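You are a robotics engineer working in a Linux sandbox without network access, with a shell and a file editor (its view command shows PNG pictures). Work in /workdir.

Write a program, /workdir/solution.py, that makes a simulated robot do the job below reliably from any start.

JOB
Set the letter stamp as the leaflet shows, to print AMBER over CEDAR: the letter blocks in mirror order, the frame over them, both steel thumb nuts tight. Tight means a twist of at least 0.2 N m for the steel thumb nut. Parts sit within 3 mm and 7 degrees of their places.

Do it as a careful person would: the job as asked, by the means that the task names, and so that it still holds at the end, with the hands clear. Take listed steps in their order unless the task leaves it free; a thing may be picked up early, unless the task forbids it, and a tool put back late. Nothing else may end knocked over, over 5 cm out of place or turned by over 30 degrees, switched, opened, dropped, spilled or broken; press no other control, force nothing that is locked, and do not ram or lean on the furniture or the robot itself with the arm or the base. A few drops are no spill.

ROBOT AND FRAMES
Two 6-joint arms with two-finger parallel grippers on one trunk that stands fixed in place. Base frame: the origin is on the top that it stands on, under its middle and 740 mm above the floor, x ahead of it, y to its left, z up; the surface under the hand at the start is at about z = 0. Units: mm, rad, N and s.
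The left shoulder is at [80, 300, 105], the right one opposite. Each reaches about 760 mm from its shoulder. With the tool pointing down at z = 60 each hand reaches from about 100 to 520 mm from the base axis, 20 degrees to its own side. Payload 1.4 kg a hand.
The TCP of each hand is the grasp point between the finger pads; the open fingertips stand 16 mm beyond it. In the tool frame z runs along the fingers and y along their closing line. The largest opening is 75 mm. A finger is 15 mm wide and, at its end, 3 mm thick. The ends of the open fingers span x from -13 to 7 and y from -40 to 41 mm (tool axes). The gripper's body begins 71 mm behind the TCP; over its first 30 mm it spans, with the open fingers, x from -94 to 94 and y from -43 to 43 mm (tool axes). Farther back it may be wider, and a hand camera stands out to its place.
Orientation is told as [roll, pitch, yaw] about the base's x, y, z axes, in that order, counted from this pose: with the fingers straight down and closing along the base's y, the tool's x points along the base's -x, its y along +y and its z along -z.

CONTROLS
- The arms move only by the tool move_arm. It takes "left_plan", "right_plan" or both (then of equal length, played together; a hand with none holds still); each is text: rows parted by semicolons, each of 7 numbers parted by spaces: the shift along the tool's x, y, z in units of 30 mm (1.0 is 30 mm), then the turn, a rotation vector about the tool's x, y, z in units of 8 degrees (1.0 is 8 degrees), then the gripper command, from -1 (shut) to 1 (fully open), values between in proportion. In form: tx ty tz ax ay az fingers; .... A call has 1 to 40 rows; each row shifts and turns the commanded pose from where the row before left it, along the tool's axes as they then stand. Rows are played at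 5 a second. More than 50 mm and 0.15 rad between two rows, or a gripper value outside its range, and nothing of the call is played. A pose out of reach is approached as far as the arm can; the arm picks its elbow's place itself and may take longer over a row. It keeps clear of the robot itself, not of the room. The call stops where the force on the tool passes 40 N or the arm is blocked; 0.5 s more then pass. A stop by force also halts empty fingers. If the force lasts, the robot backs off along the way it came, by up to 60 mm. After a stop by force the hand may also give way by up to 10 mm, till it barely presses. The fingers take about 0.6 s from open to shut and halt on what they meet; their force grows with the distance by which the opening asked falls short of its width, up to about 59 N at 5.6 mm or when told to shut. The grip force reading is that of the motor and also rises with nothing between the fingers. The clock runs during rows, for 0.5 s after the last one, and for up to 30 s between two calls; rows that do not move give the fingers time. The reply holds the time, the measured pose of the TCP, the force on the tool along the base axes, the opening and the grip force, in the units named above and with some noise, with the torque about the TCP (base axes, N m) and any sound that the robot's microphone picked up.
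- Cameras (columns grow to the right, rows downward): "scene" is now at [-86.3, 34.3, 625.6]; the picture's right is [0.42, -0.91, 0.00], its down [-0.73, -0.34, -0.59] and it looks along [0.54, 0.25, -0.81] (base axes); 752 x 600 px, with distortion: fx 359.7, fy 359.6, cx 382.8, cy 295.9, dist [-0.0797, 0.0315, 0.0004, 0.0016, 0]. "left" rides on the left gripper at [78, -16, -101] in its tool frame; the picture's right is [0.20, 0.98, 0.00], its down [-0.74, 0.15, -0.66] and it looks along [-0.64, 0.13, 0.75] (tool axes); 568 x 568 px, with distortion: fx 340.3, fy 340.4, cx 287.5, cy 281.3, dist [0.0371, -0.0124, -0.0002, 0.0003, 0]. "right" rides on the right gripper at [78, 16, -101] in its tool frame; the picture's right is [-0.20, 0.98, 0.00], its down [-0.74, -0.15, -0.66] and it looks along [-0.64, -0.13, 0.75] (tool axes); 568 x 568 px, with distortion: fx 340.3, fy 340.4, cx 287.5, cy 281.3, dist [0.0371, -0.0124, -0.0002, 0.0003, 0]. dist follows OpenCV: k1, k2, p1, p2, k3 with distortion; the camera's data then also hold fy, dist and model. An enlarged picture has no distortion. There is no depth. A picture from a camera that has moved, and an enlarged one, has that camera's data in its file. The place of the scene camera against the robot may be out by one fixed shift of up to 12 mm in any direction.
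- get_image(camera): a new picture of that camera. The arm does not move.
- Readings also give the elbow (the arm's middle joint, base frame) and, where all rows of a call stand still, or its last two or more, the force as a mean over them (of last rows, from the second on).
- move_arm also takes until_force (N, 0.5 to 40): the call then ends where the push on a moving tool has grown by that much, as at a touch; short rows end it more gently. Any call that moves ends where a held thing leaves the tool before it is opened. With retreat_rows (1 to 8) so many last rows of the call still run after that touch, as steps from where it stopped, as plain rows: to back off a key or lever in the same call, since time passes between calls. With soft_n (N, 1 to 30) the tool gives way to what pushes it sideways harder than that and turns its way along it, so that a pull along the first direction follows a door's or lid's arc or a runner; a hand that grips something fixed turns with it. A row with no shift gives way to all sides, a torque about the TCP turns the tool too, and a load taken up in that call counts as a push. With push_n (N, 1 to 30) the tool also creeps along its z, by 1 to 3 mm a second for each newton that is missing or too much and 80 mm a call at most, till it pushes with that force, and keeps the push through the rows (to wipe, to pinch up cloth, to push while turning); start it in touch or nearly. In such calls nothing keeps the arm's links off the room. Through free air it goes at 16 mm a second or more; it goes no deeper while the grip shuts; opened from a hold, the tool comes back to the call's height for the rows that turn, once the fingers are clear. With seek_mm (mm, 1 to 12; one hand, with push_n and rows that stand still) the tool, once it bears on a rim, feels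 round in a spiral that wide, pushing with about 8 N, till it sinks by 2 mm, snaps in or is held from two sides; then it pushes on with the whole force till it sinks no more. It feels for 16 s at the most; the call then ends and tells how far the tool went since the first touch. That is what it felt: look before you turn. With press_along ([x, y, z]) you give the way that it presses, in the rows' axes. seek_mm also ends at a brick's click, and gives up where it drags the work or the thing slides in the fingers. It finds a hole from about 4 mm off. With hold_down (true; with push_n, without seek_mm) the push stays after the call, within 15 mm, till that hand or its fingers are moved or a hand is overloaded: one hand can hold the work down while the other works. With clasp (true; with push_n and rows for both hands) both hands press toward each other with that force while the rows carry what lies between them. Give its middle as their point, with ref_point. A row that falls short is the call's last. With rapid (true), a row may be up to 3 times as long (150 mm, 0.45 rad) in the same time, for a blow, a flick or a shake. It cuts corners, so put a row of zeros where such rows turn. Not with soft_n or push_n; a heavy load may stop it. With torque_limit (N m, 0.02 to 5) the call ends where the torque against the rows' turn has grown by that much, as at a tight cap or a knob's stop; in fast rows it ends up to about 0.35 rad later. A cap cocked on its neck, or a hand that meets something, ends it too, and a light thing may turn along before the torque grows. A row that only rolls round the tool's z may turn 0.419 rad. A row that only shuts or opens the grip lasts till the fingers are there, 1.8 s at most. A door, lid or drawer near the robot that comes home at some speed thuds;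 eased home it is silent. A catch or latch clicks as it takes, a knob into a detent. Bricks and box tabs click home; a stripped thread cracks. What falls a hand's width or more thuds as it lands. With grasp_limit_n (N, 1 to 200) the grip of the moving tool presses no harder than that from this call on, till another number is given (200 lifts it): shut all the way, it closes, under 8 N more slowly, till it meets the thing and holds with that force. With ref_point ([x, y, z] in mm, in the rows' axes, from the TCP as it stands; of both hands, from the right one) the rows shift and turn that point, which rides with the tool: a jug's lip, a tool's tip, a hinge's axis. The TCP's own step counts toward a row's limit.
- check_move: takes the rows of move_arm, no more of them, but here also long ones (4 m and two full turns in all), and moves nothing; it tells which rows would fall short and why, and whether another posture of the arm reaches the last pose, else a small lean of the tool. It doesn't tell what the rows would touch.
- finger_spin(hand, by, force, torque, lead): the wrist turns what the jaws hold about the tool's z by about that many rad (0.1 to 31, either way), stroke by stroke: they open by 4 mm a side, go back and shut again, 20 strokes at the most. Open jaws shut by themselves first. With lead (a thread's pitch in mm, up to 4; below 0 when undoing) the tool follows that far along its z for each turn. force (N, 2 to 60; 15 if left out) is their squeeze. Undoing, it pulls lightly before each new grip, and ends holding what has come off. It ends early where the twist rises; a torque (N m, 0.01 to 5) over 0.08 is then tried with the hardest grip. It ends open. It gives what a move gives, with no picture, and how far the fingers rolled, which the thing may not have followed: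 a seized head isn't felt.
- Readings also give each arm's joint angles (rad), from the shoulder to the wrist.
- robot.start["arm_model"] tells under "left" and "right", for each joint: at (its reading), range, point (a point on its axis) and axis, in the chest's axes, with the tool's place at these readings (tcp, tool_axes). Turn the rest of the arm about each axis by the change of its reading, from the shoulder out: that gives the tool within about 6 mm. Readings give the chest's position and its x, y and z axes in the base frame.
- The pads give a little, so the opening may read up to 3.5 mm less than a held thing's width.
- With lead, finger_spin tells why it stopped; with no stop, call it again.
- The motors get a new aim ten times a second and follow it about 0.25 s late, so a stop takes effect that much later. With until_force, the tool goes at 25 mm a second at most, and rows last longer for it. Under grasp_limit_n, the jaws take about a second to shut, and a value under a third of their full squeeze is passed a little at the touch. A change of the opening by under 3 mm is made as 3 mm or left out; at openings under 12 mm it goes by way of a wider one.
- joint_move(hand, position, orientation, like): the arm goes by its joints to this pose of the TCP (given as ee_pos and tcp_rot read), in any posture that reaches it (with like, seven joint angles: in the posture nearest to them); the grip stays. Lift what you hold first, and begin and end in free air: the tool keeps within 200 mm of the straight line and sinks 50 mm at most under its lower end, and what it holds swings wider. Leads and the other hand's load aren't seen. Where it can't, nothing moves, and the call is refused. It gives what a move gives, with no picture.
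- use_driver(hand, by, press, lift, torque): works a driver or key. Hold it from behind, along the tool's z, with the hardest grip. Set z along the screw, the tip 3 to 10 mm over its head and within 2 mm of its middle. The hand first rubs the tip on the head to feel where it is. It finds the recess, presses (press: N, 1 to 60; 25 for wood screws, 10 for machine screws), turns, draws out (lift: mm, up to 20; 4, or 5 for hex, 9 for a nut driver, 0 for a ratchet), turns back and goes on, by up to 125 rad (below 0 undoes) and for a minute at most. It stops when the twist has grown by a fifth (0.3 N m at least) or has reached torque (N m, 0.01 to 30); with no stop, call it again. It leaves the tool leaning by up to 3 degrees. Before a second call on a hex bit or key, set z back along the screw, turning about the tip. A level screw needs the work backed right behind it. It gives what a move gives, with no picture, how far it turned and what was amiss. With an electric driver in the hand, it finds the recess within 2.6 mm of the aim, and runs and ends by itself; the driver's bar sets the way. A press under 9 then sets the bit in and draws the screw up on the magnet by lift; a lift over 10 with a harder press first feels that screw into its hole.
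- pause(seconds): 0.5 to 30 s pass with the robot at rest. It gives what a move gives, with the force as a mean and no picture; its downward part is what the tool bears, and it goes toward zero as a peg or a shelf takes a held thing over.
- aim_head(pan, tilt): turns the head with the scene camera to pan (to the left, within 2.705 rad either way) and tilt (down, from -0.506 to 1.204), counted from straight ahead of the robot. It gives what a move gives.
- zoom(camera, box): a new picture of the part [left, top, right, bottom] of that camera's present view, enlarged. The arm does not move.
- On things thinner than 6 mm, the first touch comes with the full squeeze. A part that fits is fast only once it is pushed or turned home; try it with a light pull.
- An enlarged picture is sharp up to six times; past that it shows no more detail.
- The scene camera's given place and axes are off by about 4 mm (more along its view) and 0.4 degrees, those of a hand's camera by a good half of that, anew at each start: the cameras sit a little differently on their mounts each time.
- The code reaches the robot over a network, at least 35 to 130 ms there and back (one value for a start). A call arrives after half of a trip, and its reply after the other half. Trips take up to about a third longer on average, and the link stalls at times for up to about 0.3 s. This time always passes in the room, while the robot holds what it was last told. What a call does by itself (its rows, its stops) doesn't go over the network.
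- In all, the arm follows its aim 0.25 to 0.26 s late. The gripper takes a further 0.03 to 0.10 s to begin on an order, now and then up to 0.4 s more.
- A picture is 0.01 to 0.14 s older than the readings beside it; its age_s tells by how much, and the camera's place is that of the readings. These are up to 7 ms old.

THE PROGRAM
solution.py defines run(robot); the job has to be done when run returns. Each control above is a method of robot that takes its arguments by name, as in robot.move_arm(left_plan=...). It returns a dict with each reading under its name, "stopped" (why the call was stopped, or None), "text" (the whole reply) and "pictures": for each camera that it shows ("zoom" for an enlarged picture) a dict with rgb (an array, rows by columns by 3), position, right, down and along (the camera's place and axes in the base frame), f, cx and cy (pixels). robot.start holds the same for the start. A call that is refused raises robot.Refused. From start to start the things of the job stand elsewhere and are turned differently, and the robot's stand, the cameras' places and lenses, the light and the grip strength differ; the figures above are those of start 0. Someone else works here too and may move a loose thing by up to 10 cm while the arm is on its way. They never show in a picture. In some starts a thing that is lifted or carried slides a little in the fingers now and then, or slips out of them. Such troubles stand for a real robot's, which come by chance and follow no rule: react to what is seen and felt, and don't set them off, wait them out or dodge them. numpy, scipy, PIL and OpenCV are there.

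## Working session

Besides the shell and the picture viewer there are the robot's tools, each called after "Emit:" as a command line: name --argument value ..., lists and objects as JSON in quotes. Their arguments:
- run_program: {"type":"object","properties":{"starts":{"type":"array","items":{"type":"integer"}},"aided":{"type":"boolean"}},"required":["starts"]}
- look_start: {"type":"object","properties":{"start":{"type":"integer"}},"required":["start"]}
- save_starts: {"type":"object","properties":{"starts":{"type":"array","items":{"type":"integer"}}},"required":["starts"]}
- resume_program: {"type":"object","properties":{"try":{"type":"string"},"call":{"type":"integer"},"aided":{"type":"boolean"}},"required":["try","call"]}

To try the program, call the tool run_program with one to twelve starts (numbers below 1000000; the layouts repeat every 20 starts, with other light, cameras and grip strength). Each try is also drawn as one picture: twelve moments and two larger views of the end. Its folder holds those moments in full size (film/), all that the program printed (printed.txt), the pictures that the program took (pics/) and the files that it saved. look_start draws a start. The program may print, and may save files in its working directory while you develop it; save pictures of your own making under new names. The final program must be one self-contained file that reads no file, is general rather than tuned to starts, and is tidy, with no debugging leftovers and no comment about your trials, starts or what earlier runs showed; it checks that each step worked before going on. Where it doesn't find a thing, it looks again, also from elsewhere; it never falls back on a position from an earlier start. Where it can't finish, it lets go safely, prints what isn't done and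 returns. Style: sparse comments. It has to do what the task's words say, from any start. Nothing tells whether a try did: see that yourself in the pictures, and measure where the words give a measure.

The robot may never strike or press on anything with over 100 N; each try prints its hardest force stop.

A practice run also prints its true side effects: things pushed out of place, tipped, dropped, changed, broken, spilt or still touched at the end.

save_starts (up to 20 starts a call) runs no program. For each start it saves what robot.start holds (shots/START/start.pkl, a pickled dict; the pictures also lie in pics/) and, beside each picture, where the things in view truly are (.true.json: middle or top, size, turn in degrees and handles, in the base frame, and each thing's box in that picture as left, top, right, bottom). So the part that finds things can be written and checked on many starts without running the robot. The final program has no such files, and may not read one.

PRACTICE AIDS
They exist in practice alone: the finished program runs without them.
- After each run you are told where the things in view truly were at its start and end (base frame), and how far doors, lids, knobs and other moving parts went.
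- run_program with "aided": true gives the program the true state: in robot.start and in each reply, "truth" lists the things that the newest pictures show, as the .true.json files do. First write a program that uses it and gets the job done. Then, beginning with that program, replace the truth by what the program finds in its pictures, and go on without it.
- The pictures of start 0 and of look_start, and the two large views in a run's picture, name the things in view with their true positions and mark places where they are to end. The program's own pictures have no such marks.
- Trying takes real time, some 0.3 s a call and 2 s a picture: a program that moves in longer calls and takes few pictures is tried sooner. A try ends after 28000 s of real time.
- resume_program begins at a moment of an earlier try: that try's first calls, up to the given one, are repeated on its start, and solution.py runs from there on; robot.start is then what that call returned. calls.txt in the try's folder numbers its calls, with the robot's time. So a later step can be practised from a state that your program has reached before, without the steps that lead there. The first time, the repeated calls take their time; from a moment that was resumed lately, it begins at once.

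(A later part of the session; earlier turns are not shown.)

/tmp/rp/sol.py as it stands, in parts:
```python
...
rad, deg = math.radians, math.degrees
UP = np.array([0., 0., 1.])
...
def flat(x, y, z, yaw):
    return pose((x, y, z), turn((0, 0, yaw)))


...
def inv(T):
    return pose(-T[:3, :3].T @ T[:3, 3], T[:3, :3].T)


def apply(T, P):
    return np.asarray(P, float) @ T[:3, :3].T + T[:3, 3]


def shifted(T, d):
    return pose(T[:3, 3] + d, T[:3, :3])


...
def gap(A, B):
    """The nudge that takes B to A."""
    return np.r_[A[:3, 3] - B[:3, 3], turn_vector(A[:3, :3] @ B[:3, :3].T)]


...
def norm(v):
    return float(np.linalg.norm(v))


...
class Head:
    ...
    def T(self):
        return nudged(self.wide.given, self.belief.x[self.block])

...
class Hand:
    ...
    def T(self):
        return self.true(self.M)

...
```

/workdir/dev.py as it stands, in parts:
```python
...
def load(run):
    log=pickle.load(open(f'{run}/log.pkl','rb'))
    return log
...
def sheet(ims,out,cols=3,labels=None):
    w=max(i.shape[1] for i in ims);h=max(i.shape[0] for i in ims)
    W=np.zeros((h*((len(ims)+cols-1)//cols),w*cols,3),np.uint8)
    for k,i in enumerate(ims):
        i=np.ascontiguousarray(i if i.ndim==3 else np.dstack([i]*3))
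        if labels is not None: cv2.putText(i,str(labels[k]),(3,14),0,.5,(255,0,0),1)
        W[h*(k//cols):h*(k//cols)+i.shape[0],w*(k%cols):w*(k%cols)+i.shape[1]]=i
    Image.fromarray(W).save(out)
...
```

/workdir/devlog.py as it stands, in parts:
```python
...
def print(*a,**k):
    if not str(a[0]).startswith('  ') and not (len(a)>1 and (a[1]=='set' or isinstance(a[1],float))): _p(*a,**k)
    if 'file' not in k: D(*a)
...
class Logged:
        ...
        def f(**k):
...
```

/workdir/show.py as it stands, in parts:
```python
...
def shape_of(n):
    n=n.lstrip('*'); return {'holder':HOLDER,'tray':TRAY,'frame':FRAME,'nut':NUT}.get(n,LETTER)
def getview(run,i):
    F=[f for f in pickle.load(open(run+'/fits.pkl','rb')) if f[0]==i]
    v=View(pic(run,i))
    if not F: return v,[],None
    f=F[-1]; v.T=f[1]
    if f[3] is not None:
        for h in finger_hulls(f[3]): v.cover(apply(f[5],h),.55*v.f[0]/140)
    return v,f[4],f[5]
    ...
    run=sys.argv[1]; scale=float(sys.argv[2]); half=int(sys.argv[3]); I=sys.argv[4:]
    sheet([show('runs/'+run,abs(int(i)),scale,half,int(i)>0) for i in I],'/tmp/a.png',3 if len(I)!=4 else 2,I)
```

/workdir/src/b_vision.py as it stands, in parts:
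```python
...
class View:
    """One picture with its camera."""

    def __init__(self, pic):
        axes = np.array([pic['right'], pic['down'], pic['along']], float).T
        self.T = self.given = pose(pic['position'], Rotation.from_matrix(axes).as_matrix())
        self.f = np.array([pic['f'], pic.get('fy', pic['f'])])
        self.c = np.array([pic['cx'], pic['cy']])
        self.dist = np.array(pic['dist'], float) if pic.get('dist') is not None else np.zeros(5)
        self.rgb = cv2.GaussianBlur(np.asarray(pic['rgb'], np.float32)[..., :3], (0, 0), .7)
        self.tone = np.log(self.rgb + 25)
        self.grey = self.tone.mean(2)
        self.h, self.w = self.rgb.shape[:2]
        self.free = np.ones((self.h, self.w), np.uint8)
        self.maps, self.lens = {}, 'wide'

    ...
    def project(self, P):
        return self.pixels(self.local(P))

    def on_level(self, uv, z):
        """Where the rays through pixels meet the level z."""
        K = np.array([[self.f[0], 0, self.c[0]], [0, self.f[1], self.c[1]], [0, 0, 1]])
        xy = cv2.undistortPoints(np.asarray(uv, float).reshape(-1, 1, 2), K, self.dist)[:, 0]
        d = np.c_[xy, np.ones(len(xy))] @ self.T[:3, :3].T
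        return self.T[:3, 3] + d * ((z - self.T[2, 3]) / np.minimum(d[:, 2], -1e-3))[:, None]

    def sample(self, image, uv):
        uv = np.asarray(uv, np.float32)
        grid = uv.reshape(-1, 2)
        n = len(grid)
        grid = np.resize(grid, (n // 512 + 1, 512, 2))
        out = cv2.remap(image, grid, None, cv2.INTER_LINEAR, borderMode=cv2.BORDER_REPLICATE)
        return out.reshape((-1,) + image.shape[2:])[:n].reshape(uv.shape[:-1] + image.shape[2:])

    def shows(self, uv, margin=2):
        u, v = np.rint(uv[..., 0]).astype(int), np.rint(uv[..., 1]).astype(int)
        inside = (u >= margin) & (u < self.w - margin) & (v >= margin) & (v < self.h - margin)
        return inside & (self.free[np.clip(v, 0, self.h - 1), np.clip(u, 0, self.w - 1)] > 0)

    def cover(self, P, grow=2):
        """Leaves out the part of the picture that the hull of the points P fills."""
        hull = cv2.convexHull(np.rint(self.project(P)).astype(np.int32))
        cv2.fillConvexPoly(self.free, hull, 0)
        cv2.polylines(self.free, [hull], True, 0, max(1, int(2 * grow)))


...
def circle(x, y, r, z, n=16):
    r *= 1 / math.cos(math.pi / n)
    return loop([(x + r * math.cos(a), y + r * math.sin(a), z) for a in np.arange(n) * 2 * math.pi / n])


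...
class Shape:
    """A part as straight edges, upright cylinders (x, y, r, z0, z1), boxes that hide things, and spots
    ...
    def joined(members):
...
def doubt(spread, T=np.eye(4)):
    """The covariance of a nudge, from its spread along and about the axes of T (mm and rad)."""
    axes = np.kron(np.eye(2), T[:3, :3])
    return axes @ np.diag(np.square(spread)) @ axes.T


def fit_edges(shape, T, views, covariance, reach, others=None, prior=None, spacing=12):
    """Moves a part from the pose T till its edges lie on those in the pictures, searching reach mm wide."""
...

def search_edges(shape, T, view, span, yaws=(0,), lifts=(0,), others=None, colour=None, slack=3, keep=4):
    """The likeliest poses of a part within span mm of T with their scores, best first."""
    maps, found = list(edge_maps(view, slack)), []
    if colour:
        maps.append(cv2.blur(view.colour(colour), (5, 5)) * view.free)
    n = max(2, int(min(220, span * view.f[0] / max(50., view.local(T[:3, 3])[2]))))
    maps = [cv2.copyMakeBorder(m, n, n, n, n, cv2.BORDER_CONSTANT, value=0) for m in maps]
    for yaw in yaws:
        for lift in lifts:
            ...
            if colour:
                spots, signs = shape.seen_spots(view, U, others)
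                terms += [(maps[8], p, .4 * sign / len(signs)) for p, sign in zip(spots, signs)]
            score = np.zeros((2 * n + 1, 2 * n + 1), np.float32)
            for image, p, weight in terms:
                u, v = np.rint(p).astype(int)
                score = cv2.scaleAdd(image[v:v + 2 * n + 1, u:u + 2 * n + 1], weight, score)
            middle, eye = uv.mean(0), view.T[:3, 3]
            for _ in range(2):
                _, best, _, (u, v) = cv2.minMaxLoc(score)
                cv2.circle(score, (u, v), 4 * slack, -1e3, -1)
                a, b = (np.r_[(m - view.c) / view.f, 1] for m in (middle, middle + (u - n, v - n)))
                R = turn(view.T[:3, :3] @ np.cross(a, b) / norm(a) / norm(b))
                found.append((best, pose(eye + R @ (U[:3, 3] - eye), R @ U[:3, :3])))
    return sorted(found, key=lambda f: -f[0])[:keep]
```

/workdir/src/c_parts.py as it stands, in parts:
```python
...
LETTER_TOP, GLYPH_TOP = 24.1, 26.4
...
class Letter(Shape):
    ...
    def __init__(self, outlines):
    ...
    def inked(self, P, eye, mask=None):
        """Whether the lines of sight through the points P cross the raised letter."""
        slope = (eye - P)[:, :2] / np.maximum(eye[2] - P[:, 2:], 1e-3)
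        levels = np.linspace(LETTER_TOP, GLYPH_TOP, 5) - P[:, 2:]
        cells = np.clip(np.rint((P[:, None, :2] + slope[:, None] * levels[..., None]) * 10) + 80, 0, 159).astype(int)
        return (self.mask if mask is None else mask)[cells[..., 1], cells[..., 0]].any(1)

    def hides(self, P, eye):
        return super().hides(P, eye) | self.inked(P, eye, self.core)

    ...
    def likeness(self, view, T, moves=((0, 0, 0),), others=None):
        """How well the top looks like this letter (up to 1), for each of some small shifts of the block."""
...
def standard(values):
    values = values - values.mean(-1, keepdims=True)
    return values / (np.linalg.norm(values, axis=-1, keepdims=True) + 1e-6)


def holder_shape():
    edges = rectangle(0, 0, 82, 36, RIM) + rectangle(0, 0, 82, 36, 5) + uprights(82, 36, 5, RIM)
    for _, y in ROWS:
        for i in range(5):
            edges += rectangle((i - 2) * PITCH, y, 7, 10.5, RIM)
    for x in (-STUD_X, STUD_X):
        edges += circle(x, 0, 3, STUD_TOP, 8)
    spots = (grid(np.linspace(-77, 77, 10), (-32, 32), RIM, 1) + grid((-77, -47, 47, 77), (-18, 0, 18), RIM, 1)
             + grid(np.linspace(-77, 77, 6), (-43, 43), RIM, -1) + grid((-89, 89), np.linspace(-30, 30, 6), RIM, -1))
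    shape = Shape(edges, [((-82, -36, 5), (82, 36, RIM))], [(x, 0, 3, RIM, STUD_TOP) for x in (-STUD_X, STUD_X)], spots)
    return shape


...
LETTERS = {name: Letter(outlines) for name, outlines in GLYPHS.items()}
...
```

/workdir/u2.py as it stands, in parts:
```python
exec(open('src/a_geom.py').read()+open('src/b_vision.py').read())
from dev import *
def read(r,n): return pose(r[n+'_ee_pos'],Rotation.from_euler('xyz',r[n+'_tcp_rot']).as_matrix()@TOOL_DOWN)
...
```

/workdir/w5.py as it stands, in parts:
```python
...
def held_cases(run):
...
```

```bash
cd /workdir && cat > w10.py <<'EOF'
from w5 import *
import time
allrows=[]
for run in sys.argv[1:]:
    run='runs/'+run; t=time.time()
    for i,n,local in held_cases(run):
        v,parts,tool=getview(run,i); T=shifted(tool@local,-.7*UP); L=LETTERS[n]
        me=min((U for m,U in parts if m==n),key=lambda U:norm(U[:3,3]-T[:3,3]))
        others=Shape.joined([(shape_of(m),U) for m,U in parts if U is not me and m!='tray' and m[0]!='*'])
        res=[]
        for x in np.arange(-6,6.1,1.5):
            U=shifted(T,x*tool[:3,0])
            fit=fit_edges(L,U,[v],doubt((1,.3,.5,.005,.015,.005),tool),1.2,others,spacing=8)
            d=gap(inv(tool)@fit.T,inv(tool)@T); res.append((fit.support,d[0]+.73*d[2]+13*d[4],fit.count,x))
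        res=np.array(res); nom=res[4]; far=res[abs(res[:,1]-nom[1])>.7]; f=far[far[:,0].argmax()]
        allrows.append((nom[0],f[0],nom[1]))
        if nom[0]<.8 or f[0]>nom[0]-.08 or abs(nom[1])>.9: print(run[-2:],i,n,nom[:3],f[:3])
a=np.array(allrows); print(np.percentile(a,(1,5,50,95,99),axis=0).T)
EOF
python w10.py 021_start20 021_start21 021_start22 021_start23 021_start24 021_start25 | cut -c1-70
```

```text
20 20 A [ 0.54  0.71 50.  ] [ 0.97 -1.4  45.  ]
20 22 A [ 0.97 -1.3  45.  ] [ 0.63  1.44 52.  ]
20 24 A [ 0.98 -1.21 30.  ] [ 0.52 -3.53 28.  ]
20 36 M [ 0.58 -1.04 45.  ] [ 0.65  0.53 48.  ]
20 38 M [ 0.98 -1.48 43.  ] [ 0.53  1.58 51.  ]
20 40 M [ 0.54 -0.22 29.  ] [ 0.99 -1.83 27.  ]
20 52 B [ 0.95 -1.03 46.  ] [ 0.64  0.31 54.  ]
20 54 B [ 0.91 -0.94 46.  ] [ 0.68  1.09 50.  ]
20 56 B [ 0.92 -0.93 32.  ] [ 0.69 -2.87 32.  ]
20 68 E [ 0.41 -0.14 52.  ] [ 0.89 -1.8  45.  ]
20 70 E [ 0.63 -0.13 49.  ] [ 0.95 -1.6  45.  ]
20 72 E [ 0.57  0.13 30.  ] [ 0.94 -1.93 28.  ]
20 142 E [ 0.86 -0.4  30.  ] [ 0.82 -5.03 23.  ]
20 222 R [ 0.88  0.93 61.  ] [ 0.56 -6.17 46.  ]
21 24 R [ 0.98 -0.93 54.  ] [ 0.58  3.36 72.  ]
21 50 E [ 0.85  0.06 35.  ] [ 0.8  -1.64 35.  ]
21 106 A [ 0.55  0.49 51.  ] [ 1.   -1.64 44.  ]
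21 108 A [ 0.51  0.27 52.  ] [ 0.99 -1.53 44.  ]
21 110 A [ 0.98 -1.51 44.  ] [ 0.61 -6.3  40.  ]
21 112 A [ 0.65  0.09 51.  ] [ 0.99 -1.57 45.  ]
21 114 A [ 0.58  0.06 34.  ] [ 0.95 -2.05 29.  ]
21 192 E [ 0.88  0.03 34.  ] [ 0.85 -2.05 34.  ]
23 84 E [ 0.9  -0.61 35.  ] [ 0.85  1.7  33.  ]
23 114 E [ 0.92 -0.44 32.  ] [ 0.87  2.11 27.  ]
23 146 B [ 0.74 -0.37 39.  ] [ 0.95  1.2  39.  ]
24 55 E [ 0.82  0.02 36.  ] [ 0.8  -1.24 36.  ]
24 119 M [ 0.92 -1.18 53.  ] [ 0.65  0.26 58.  ]
24 121 M [ 0.93 -1.09 54.  ] [ 0.64 -6.63 37.  ]
24 123 M [ 0.96 -1.08 53.  ] [ 0.69 -4.55 42.  ]
24 125 M [ 0.91 -1.08 55.  ] [ 0.68  0.96 62.  ]
24 127 M [ 0.94 -1.1  54.  ] [ 0.69 -4.78 42.  ]
24 129 M [ 0.94 -1.11 54.  ] [ 0.69 -4.68 42.  ]
24 131 M [ 1.   -0.98 32.  ] [ 0.72 -4.74 22.  ]
24 266 D [ 0.73  0.46 56.  ] [ 0.67 -3.52 45.  ]
24 268 D [ 0.65  0.51 56.  ] [ 0.68  6.37 81.  ]
25 26 R [ 0.9  -1.12 60.  ] [ 0.51 -2.66 52.  ]
25 28 R [ 0.94 -1.04 59.  ] [ 0.61 -2.43 53.  ]
25 30 R [ 0.93 -1.03 60.  ] [ 0.54 -2.47 54.  ]
25 32 R [ 0.89 -1.04 60.  ] [ 0.63  0.61 63.  ]
25 34 R [ 0.91 -1.02 62.  ] [ 0.59 -2.46 54.  ]
25 36 R [ 0.93 -1.03 60.  ] [ 0.56  2.14 77.  ]
25 54 E [ 0.9  -0.92 54.  ] [ 0.67 -2.41 51.  ]
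25 56 E [ 0.83 -1.   46.  ] [ 0.71 -2.91 39.  ]
25 58 E [ 0.89 -0.96 54.  ] [ 0.66 -2.39 51.  ]
25 60 E [ 0.86 -0.96 54.  ] [ 0.66 -2.39 51.  ]
25 62 E [ 0.86 -0.94 54.  ] [ 0.66 -2.4  51.  ]
25 64 E [ 0.87 -0.95 39.  ] [ 0.78 -2.65 38.  ]
25 77 B [ 0.96 -0.92 57.  ] [ 0.57  2.25 68.  ]
25 96 M [ 0.52 -0.1  54.  ] [ 0.94 -3.93 45.  ]
25 258 A [ 0.48 -0.8  52.  ] [ 0.94 -1.79 45.  ]
25 260 A [ 0.6   0.02 57.  ] [ 0.97 -1.64 45.  ]
25 262 A [ 0.62  1.27 63.  ] [ 0.93 -1.65 44.  ]
25 264 A [ 0.62  1.35 63.  ] [ 0.95 -1.63 44.  ]
25 266 A [ 0.56  0.49 28.  ] [ 0.97 -2.4  25.  ]
25 286 A [ 0.48 -0.59 75.  ] [ 0.85 -3.43 62.  ]
25 306 A [ 0.53 -0.96 72.  ] [ 0.81 -3.74 58.  ]
25 326 A [ 0.45 -0.19 75.  ] [ 0.86 -3.38 62.  ]
25 346 A [ 0.4  -0.79 71.  ] [ 0.76 -5.52 49.  ]
[[ 0.46  0.57  0.92  0.98  0.99]
 [ 0.52  0.55  0.65  0.94  0.99]
 [-1.26 -1.04 -0.26  0.46  0.89]]
```

```bash
cd /workdir && cat > w11.py <<'EOF'
from w5 import *
for run,ids in (('021_start20',(20,22,36,38,52,54,68,70,86,88,108,110,222,224)),('021_start21',(24,26,106,108,110)),('021_start25',(26,28,96,101,114,116,258,260,286,306,326))):
    run='runs/'+run
    for i,n,local in held_cases(run):
        if i not in ids: continue
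        v,parts,tool=getview(run,i); T=shifted(tool@local,-.7*UP); L=LETTERS[n]
        me=min((U for m,U in parts if m==n),key=lambda U:norm(U[:3,3]-T[:3,3]))
        others=Shape.joined([(shape_of(m),U) for m,U in parts if U is not me and m!='tray' and m[0]!='*'])
        fit=max((fit_edges(L,shifted(T,x*tool[:3,0]),[v],doubt((1,.3,.5,.005,.015,.005),tool),1.2,others,spacing=8) for x in np.arange(-6,6.1,1.5)),key=lambda f:f.support)
        C=doubt((4,.3,4,.005,.1,.005),tool)
        for _ in range(4): fit=fit_edges(L,fit.T,[v],C,.8,others,T,spacing=5)
        A=np.kron(np.eye(2),tool[:3,:3]); S=A.T@np.linalg.inv(fit.information+np.linalg.inv(C))@A
        print(run[-2:],i,n,(gap(inv(tool)@fit.T,inv(tool)@T)*(1,1,1,57,57,57))[[0,1,2,4]],round(fit.support,2),np.sqrt(np.diag(S))[[0,2,4]]*(1,1,57))
EOF
python w11.py
```

```text
20 20 A [-1.43  0.13  0.05  0.58] 0.97 [0.53 0.87 0.53]
20 22 A [-1.33  0.12 -0.04  0.68] 0.95 [0.53 0.87 0.53]
20 36 M [-1.25 -0.34 -0.55  0.38] 0.95 [0.61 1.02 0.57]
20 38 M [-0.99 -0.07 -0.96  0.39] 0.98 [0.59 1.   0.57]
20 52 B [-1.16  0.18  0.19  0.26] 0.94 [0.56 0.93 0.55]
20 54 B [-0.77  0.   -0.35  0.22] 0.91 [0.56 0.94 0.55]
20 68 E [-1.4   0.09 -0.73  0.21] 0.87 [0.5  0.86 0.64]
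20 70 E [-0.81 -0.03 -1.46  0.39] 0.93 [0.48 0.82 0.64]
20 86 R [-0.37  0.05 -0.2   0.88] 0.94 [0.55 0.94 0.57]
20 88 R [-0.56 -0.02 -0.36  0.28] 0.94 [0.56 0.94 0.57]
20 108 C [-0.27 -0.1  -0.16  0.98] 0.94 [0.45 0.78 0.52]
20 110 C [-0.28 -0.08 -0.14  1.01] 0.94 [0.45 0.78 0.52]
20 222 R [ 1.39 -0.1  -0.9   1.03] 0.88 [0.4  0.72 0.55]
20 224 R [ 0.89 -0.06 -0.68  0.28] 0.96 [0.39 0.72 0.55]
21 24 R [-0.87  0.05 -0.1  -0.14] 0.96 [0.5  0.81 0.48]
21 26 R [-0.8   0.08 -0.15 -0.09] 0.95 [0.5  0.81 0.48]
21 106 A [-1.39 -0.06 -0.43  0.32] 1.0 [0.53 0.86 0.55]
21 108 A [-1.03  0.02 -0.89  0.34] 0.99 [0.53 0.86 0.55]
21 110 A [-0.97  0.07 -1.    0.3 ] 0.98 [0.53 0.86 0.55]
25 26 R [-1.12  0.26 -0.04 -0.07] 0.93 [0.36 0.64 0.56]
25 28 R [-0.99  0.27 -0.17  0.04] 0.96 [0.36 0.64 0.56]
25 96 M [-3.11  0.09 -1.42 -0.24] 1.0 [0.54 0.92 0.53]
25 114 M [-0.15  0.26  0.5   0.66] 0.98 [0.48 0.84 0.5 ]
25 116 M [0.02 0.3  0.16 0.54] 0.96 [0.48 0.84 0.5 ]
25 258 A [-1.23  0.15 -1.04  0.46] 0.95 [0.38 0.67 0.62]
25 260 A [-1.06  0.17 -1.06  0.9 ] 0.96 [0.37 0.65 0.62]
25 286 A [-2.32  0.25 -2.1  -0.06] 0.9 [0.33 0.61 0.56]
25 306 A [-2.39  0.29 -2.62  0.27] 0.88 [0.35 0.65 0.6 ]
25 326 A [-2.22  0.24 -2.22  0.07] 0.87 [0.33 0.62 0.56]
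```

```bash
cd /workdir && python - <<'EOF'
s=open('src/b_vision.py').read()
s=s.replace('''    def cover(self, P, grow=2):''','''    def plan(self, middle, half, scale):
        """The level of a point, half mm around it, as seen from straight above with scale pixels to the mm."""
        n, height = int(half * scale), 1e5
        X, Y = np.meshgrid(np.arange(-n, n + 1) / scale, np.arange(n, -n - 1, -1) / scale)
        uv = self.project(middle + np.stack([X, Y, 0 * X], -1))
        plan = View(dict(rgb=self.sample(self.rgb, uv), position=middle + height * UP, f=scale * height, cx=n, cy=n,
                         right=(1, 0, 0), down=(0, -1, 0), along=-UP), blur=.3)
        plan.free = self.shows(uv).astype(np.uint8)
        return plan

    def cover(self, P, grow=2):''')
s=s.replace("def __init__(self, pic):","def __init__(self, pic, blur=.7):").replace("[..., :3], (0, 0), .7)","[..., :3], (0, 0), blur)")
s=s.replace("colour=None, slack=3, keep=4):","colour=None, slack=3, keep=4, each=2):").replace("            for _ in range(2):\n                _, best","            for _ in range(each):\n                _, best")
open('src/b_vision.py','w').write(s)
s=open('src/c_parts.py').read()
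s=s.replace('''def holder_shape():''','''def letter_guesses(view, middle, half, scale=1.5):
    """Places round a point where a letter's top may be: for each, the likeliest names with their poses."""
    plan, eye = view.plan(middle, half + 8, scale), view.T[:3, 3]
    n = int(7.2 * scale)
    X, Y = np.meshgrid(np.arange(-n, n + 1) / scale, np.arange(n, -n - 1, -1) / scale)
    disc = (np.hypot(X, Y) < 7.2).astype(np.float32)
    black = cv2.blur(cv2.erode(plan.grey, disc.astype(np.uint8)), (n, n))
    light = np.clip(plan.grey - black, .05, .6)
    mean, square, free = (cv2.filter2D(a, -1, disc / disc.sum()) for a in (light, light ** 2, plan.free * np.float32(1)))
    weight = (free > .9) / np.sqrt((square - mean ** 2 + .06 ** 2) * disc.sum())
    P = np.stack([X, Y, 0 * X + (LETTER_TOP + GLYPH_TOP) / 2], -1)[disc > 0]
    kinds, scores = list(itertools.product(LETTERS, np.radians(np.arange(0, 360, 15)))), []
    for name, yaw in kinds:
        U = inv(flat(*middle[:2], middle[2] - P[0, 2], yaw))
        kernel = disc.copy()
        kernel[disc > 0] = -standard(LETTERS[name].inked(P @ U[:3, :3].T, apply(U, eye)) * 1.)
        scores.append((cv2.filter2D(light, -1, kernel) * weight).astype(np.float16))
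    scores = np.array(scores)
    best, places = scores.max(0).astype(np.float32), []
    while best.max() > .55 and len(places) < 30:
        v, u = np.unravel_index(best.argmax(), best.shape)
        cv2.circle(best, (int(u), int(v)), int(11 * scale), 0., -1)
        near = scores[:, max(0, v - 2):v + 3, max(0, u - 2):u + 3]
        order, guesses = np.argsort(-near.max((1, 2))), {}
        for k in order[:12]:
            dv, du = np.unravel_index(near[k].argmax(), near[k].shape)
            x, y, z = plan.on_level((max(0, u - 2) + du, max(0, v - 2) + dv), middle[2])[0]
            guesses.setdefault((kinds[k][0], round(kinds[k][1] / 1.6 + .4)), flat(x, y, z - P[0, 2], kinds[k][1]))
        places.append([(name, T) for (name, _), T in guesses.items()][:4])
    return places


def holder_shape():''')
open('src/c_parts.py','w').write(s)
EOF
cat > w12.py <<'EOF'
from show import *
import time
def ident(v,guesses):
    out=[]
    for name,T in guesses:
        fit=fit_edges(LETTERS[name],T,[v],doubt((1,1,.05,1e-4,1e-4,.12)),1.5,spacing=5)
        fit=fit_edges(LETTERS[name],fit.T,[v],doubt((1,1,.05,1e-4,1e-4,.12)),1.5,spacing=5)
        out.append((LETTERS[name].likeness(v,fit.T)[0],fit.support,name,fit.T))
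    return sorted(out,key=lambda o:-o[0]-.5*o[1])
for run in sys.argv[1:]:
    run='runs/'+run
    f=pickle.load(open(run+'/fits.pkl','rb'))[0]
    v,parts,_=getview(run,f[0]); tray=dict(parts)['tray']; t=time.time(); res=[]; false=[]
    for x in (-80,80):
        for g in letter_guesses(v,apply(tray,(x,0,31)),95):
            o=ident(v,g); T=o[0][3]
            n,U=min(parts[:14],key=lambda p:norm(p[1][:2,3]-T[:2,3])); d=gap(T,U)
            if norm(d[:2])<4:
                second=max([q[0]+.5*q[1] for q in o if q[2]!=n or abs(gap(q[3],U)[5])>.4]+[0])
                res.append((o[0][0],o[0][1],o[0][0]+.5*o[0][1]-second,norm(d[:2]),abs(deg(d[5])),n==o[0][2],len([1 for m,W in parts[:14] if W is U]) and [W is U for m,W in parts[:14]].index(True)))
            else: false.append(o[0][:2])
    res=np.array(res); false=np.array(false+[(0,0)])
    print(run[-7:],'%.1fpx/mm'%(v.f[0]/v.local(tray[:3,3])[2]),'found',len(set(res[:,6])),'wrong',(res[:,5]==0).sum(),'min',res.min(0)[:3],'max',res.max(0)[3:5],'false',len(false),false[(false@(1,.5)).argmax()],'%.1fs'%(time.time()-t))
EOF
python w12.py 021_start20 021_start21 021_start22 021_start23 021_start24 021_start25
```

```text
start20 1.9px/mm found 5 wrong 0 min [0.85 0.94 0.13] max [0.22 0.54] false 56 [0.79 0.47] 8.3s
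start21 1.9px/mm found 6 wrong 0 min [0.75 0.9  0.09] max [0.2  0.51] false 54 [0.81 0.57] 9.1s
start22 1.8px/mm found 6 wrong 0 min [0.88 0.92 0.29] max [0.29 0.94] false 55 [0.8  0.54] 9.1s
start23 1.8px/mm found 8 wrong 0 min [0.84 0.89 0.1 ] max [0.28 1.06] false 53 [0.81 0.49] 10.5s
start24 1.8px/mm found 5 wrong 0 min [0.87 0.92 0.37] max [0.25 0.83] false 56 [0.79 0.55] 8.8s
start25 1.8px/mm found 6 wrong 0 min [0.84 0.91 0.1 ] max [0.26 0.49] false 54 [0.76 0.49] 9.8s
```

```bash
cd /workdir && cat > w13.py <<'EOF'
from show import *
run='runs/021_start21'
f=pickle.load(open(run+'/fits.pkl','rb'))[0]
v,parts,_=getview(run,f[0]); tray=dict(parts)['tray']
mid=apply(tray,(-60,-20,31)); G=letter_guesses(v,mid,95)
plan=v.plan(mid,103,4.5); im=np.clip(plan.rgb*1.3,0,255).astype(np.uint8)
for k,g in enumerate(G):
    u,w=plan.project(apply(g[0][1],(0,0,25.2))).astype(int); cv2.circle(im,(u,w),32,(0,255,0),1); cv2.putText(im,'%d%s'%(k,g[0][0]),(u+20,w-25),0,.5,(255,255,0),1)
sheet([im],'/tmp/a.png',1)
EOF
python w13.py
```

```text
(no output)
```

View /tmp/a.png

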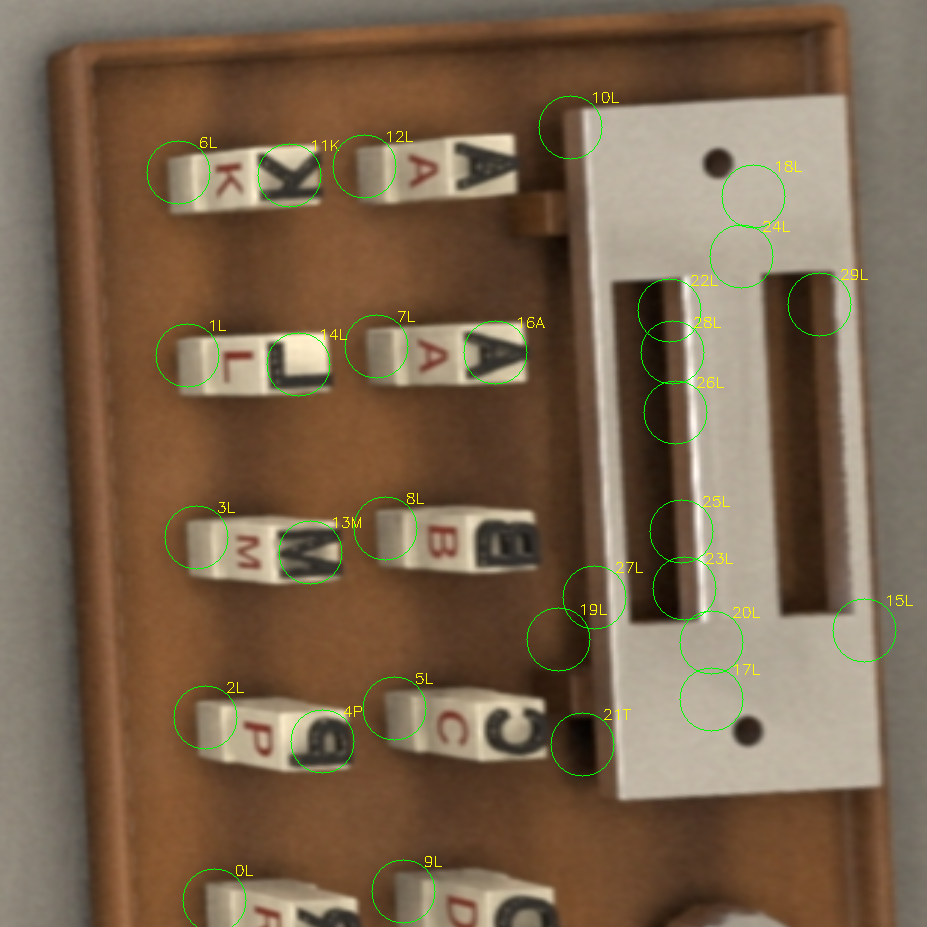

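```bash
cd /workdir && python - <<'EOF'
s=open('src/c_parts.py').read()
a=s.index('def letter_guesses'); b=s.index('def holder_shape():')
s=s[:a]+'''def letter_guesses(view, middle, half, scale=1.5):
    """Places round a point at the level of their tops where letters may stand, each with its likeliest names and poses."""
    plan, n = view.plan(middle, half + 12, scale), int(12 * scale)
    X, Y = np.meshgrid(np.arange(-n, n + 1) / scale, np.arange(n, -n - 1, -1) / scale)
    kinds, scores, grey = [], [], plan.grey - plan.grey.mean()
    for yaw in np.radians(np.arange(0, 360, 15)):
        U = flat(*middle[:2], middle[2] - GLYPH_TOP, yaw)
        P, eye = np.stack([X, Y, 0 * X + GLYPH_TOP], -1).reshape(-1, 3) @ U[:3, :3], apply(inv(U), view.T[:3, 3])
        body = Shape(boxes=[((-6.2, -7.2, LETTER_TOP - 5), (6.2, 7.2, LETTER_TOP))]).hides(2 * P - eye, eye)
        area = body.reshape(X.shape).astype(np.float32)
        mean, square, free = (cv2.filter2D(a, -1, area / area.sum()) for a in (grey, grey ** 2, plan.free * np.float32(1)))
        weight = (free > .9) / np.sqrt((abs(square - mean ** 2) + .1 ** 2) * area.sum())
        for name, letter in LETTERS.items():
            kernel = area.copy()
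            kernel[area > 0] = -standard(letter.inked(P[body], eye) * 1.)
            kinds.append((name, yaw))
            scores.append((cv2.filter2D(grey, -1, kernel) * weight).astype(np.float16))
    scores = np.array(scores)
    best, places = scores.max(0).astype(np.float32), []
    while best.max() > .5 and len(places) < 30:
        v, u = np.unravel_index(best.argmax(), best.shape)
        cv2.circle(best, (int(u), int(v)), int(11 * scale), 0., -1)
        v, u = max(0, v - 2), max(0, u - 2)
        near, guesses = scores[:, v:v + 5, u:u + 5], {}
        for k in np.argsort(-near.max((1, 2)))[:12]:
            dv, du = np.unravel_index(near[k].argmax(), near[k].shape)
            x, y, z = plan.on_level((u + du, v + dv), middle[2])[0]
            guesses.setdefault((kinds[k][0], round(kinds[k][1] / 1.6 + .4)), flat(x, y, z - GLYPH_TOP, kinds[k][1]))
        places.append([(name, T) for (name, _), T in guesses.items()][:4])
    return places


'''+s[b:]
open('src/c_parts.py','w').write(s)
EOF
sed -i 's/(x,0,31)/(x,0,32)/' w12.py; python w12.py 021_start20 021_start21 021_start22 021_start23 021_start24 021_start25
```

```text
start20 1.9px/mm found 14 wrong 0 min [0.8  0.94 0.08] max [0.16 0.65] false 45 [0.76 0.58] 13.1s
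start21 1.9px/mm found 14 wrong 0 min [0.75 0.9  0.09] max [0.19 0.5 ] false 45 [0.81 0.57] 12.2s
start22 1.8px/mm found 14 wrong 0 min [0.84 0.9  0.11] max [0.41 0.98] false 45 [0.78 0.54] 11.0s
start23 1.8px/mm found 14 wrong 0 min [0.82 0.89 0.09] max [0.19 1.08] false 44 [0.75 0.62] 8.5s
start24 1.8px/mm found 14 wrong 0 min [0.8  0.92 0.12] max [0.15 0.83] false 45 [0.75 0.62] 9.2s
start25 1.8px/mm found 14 wrong 0 min [0.81 0.9  0.08] max [0.24 0.9 ] false 45 [0.79 0.52] 11.7s
```

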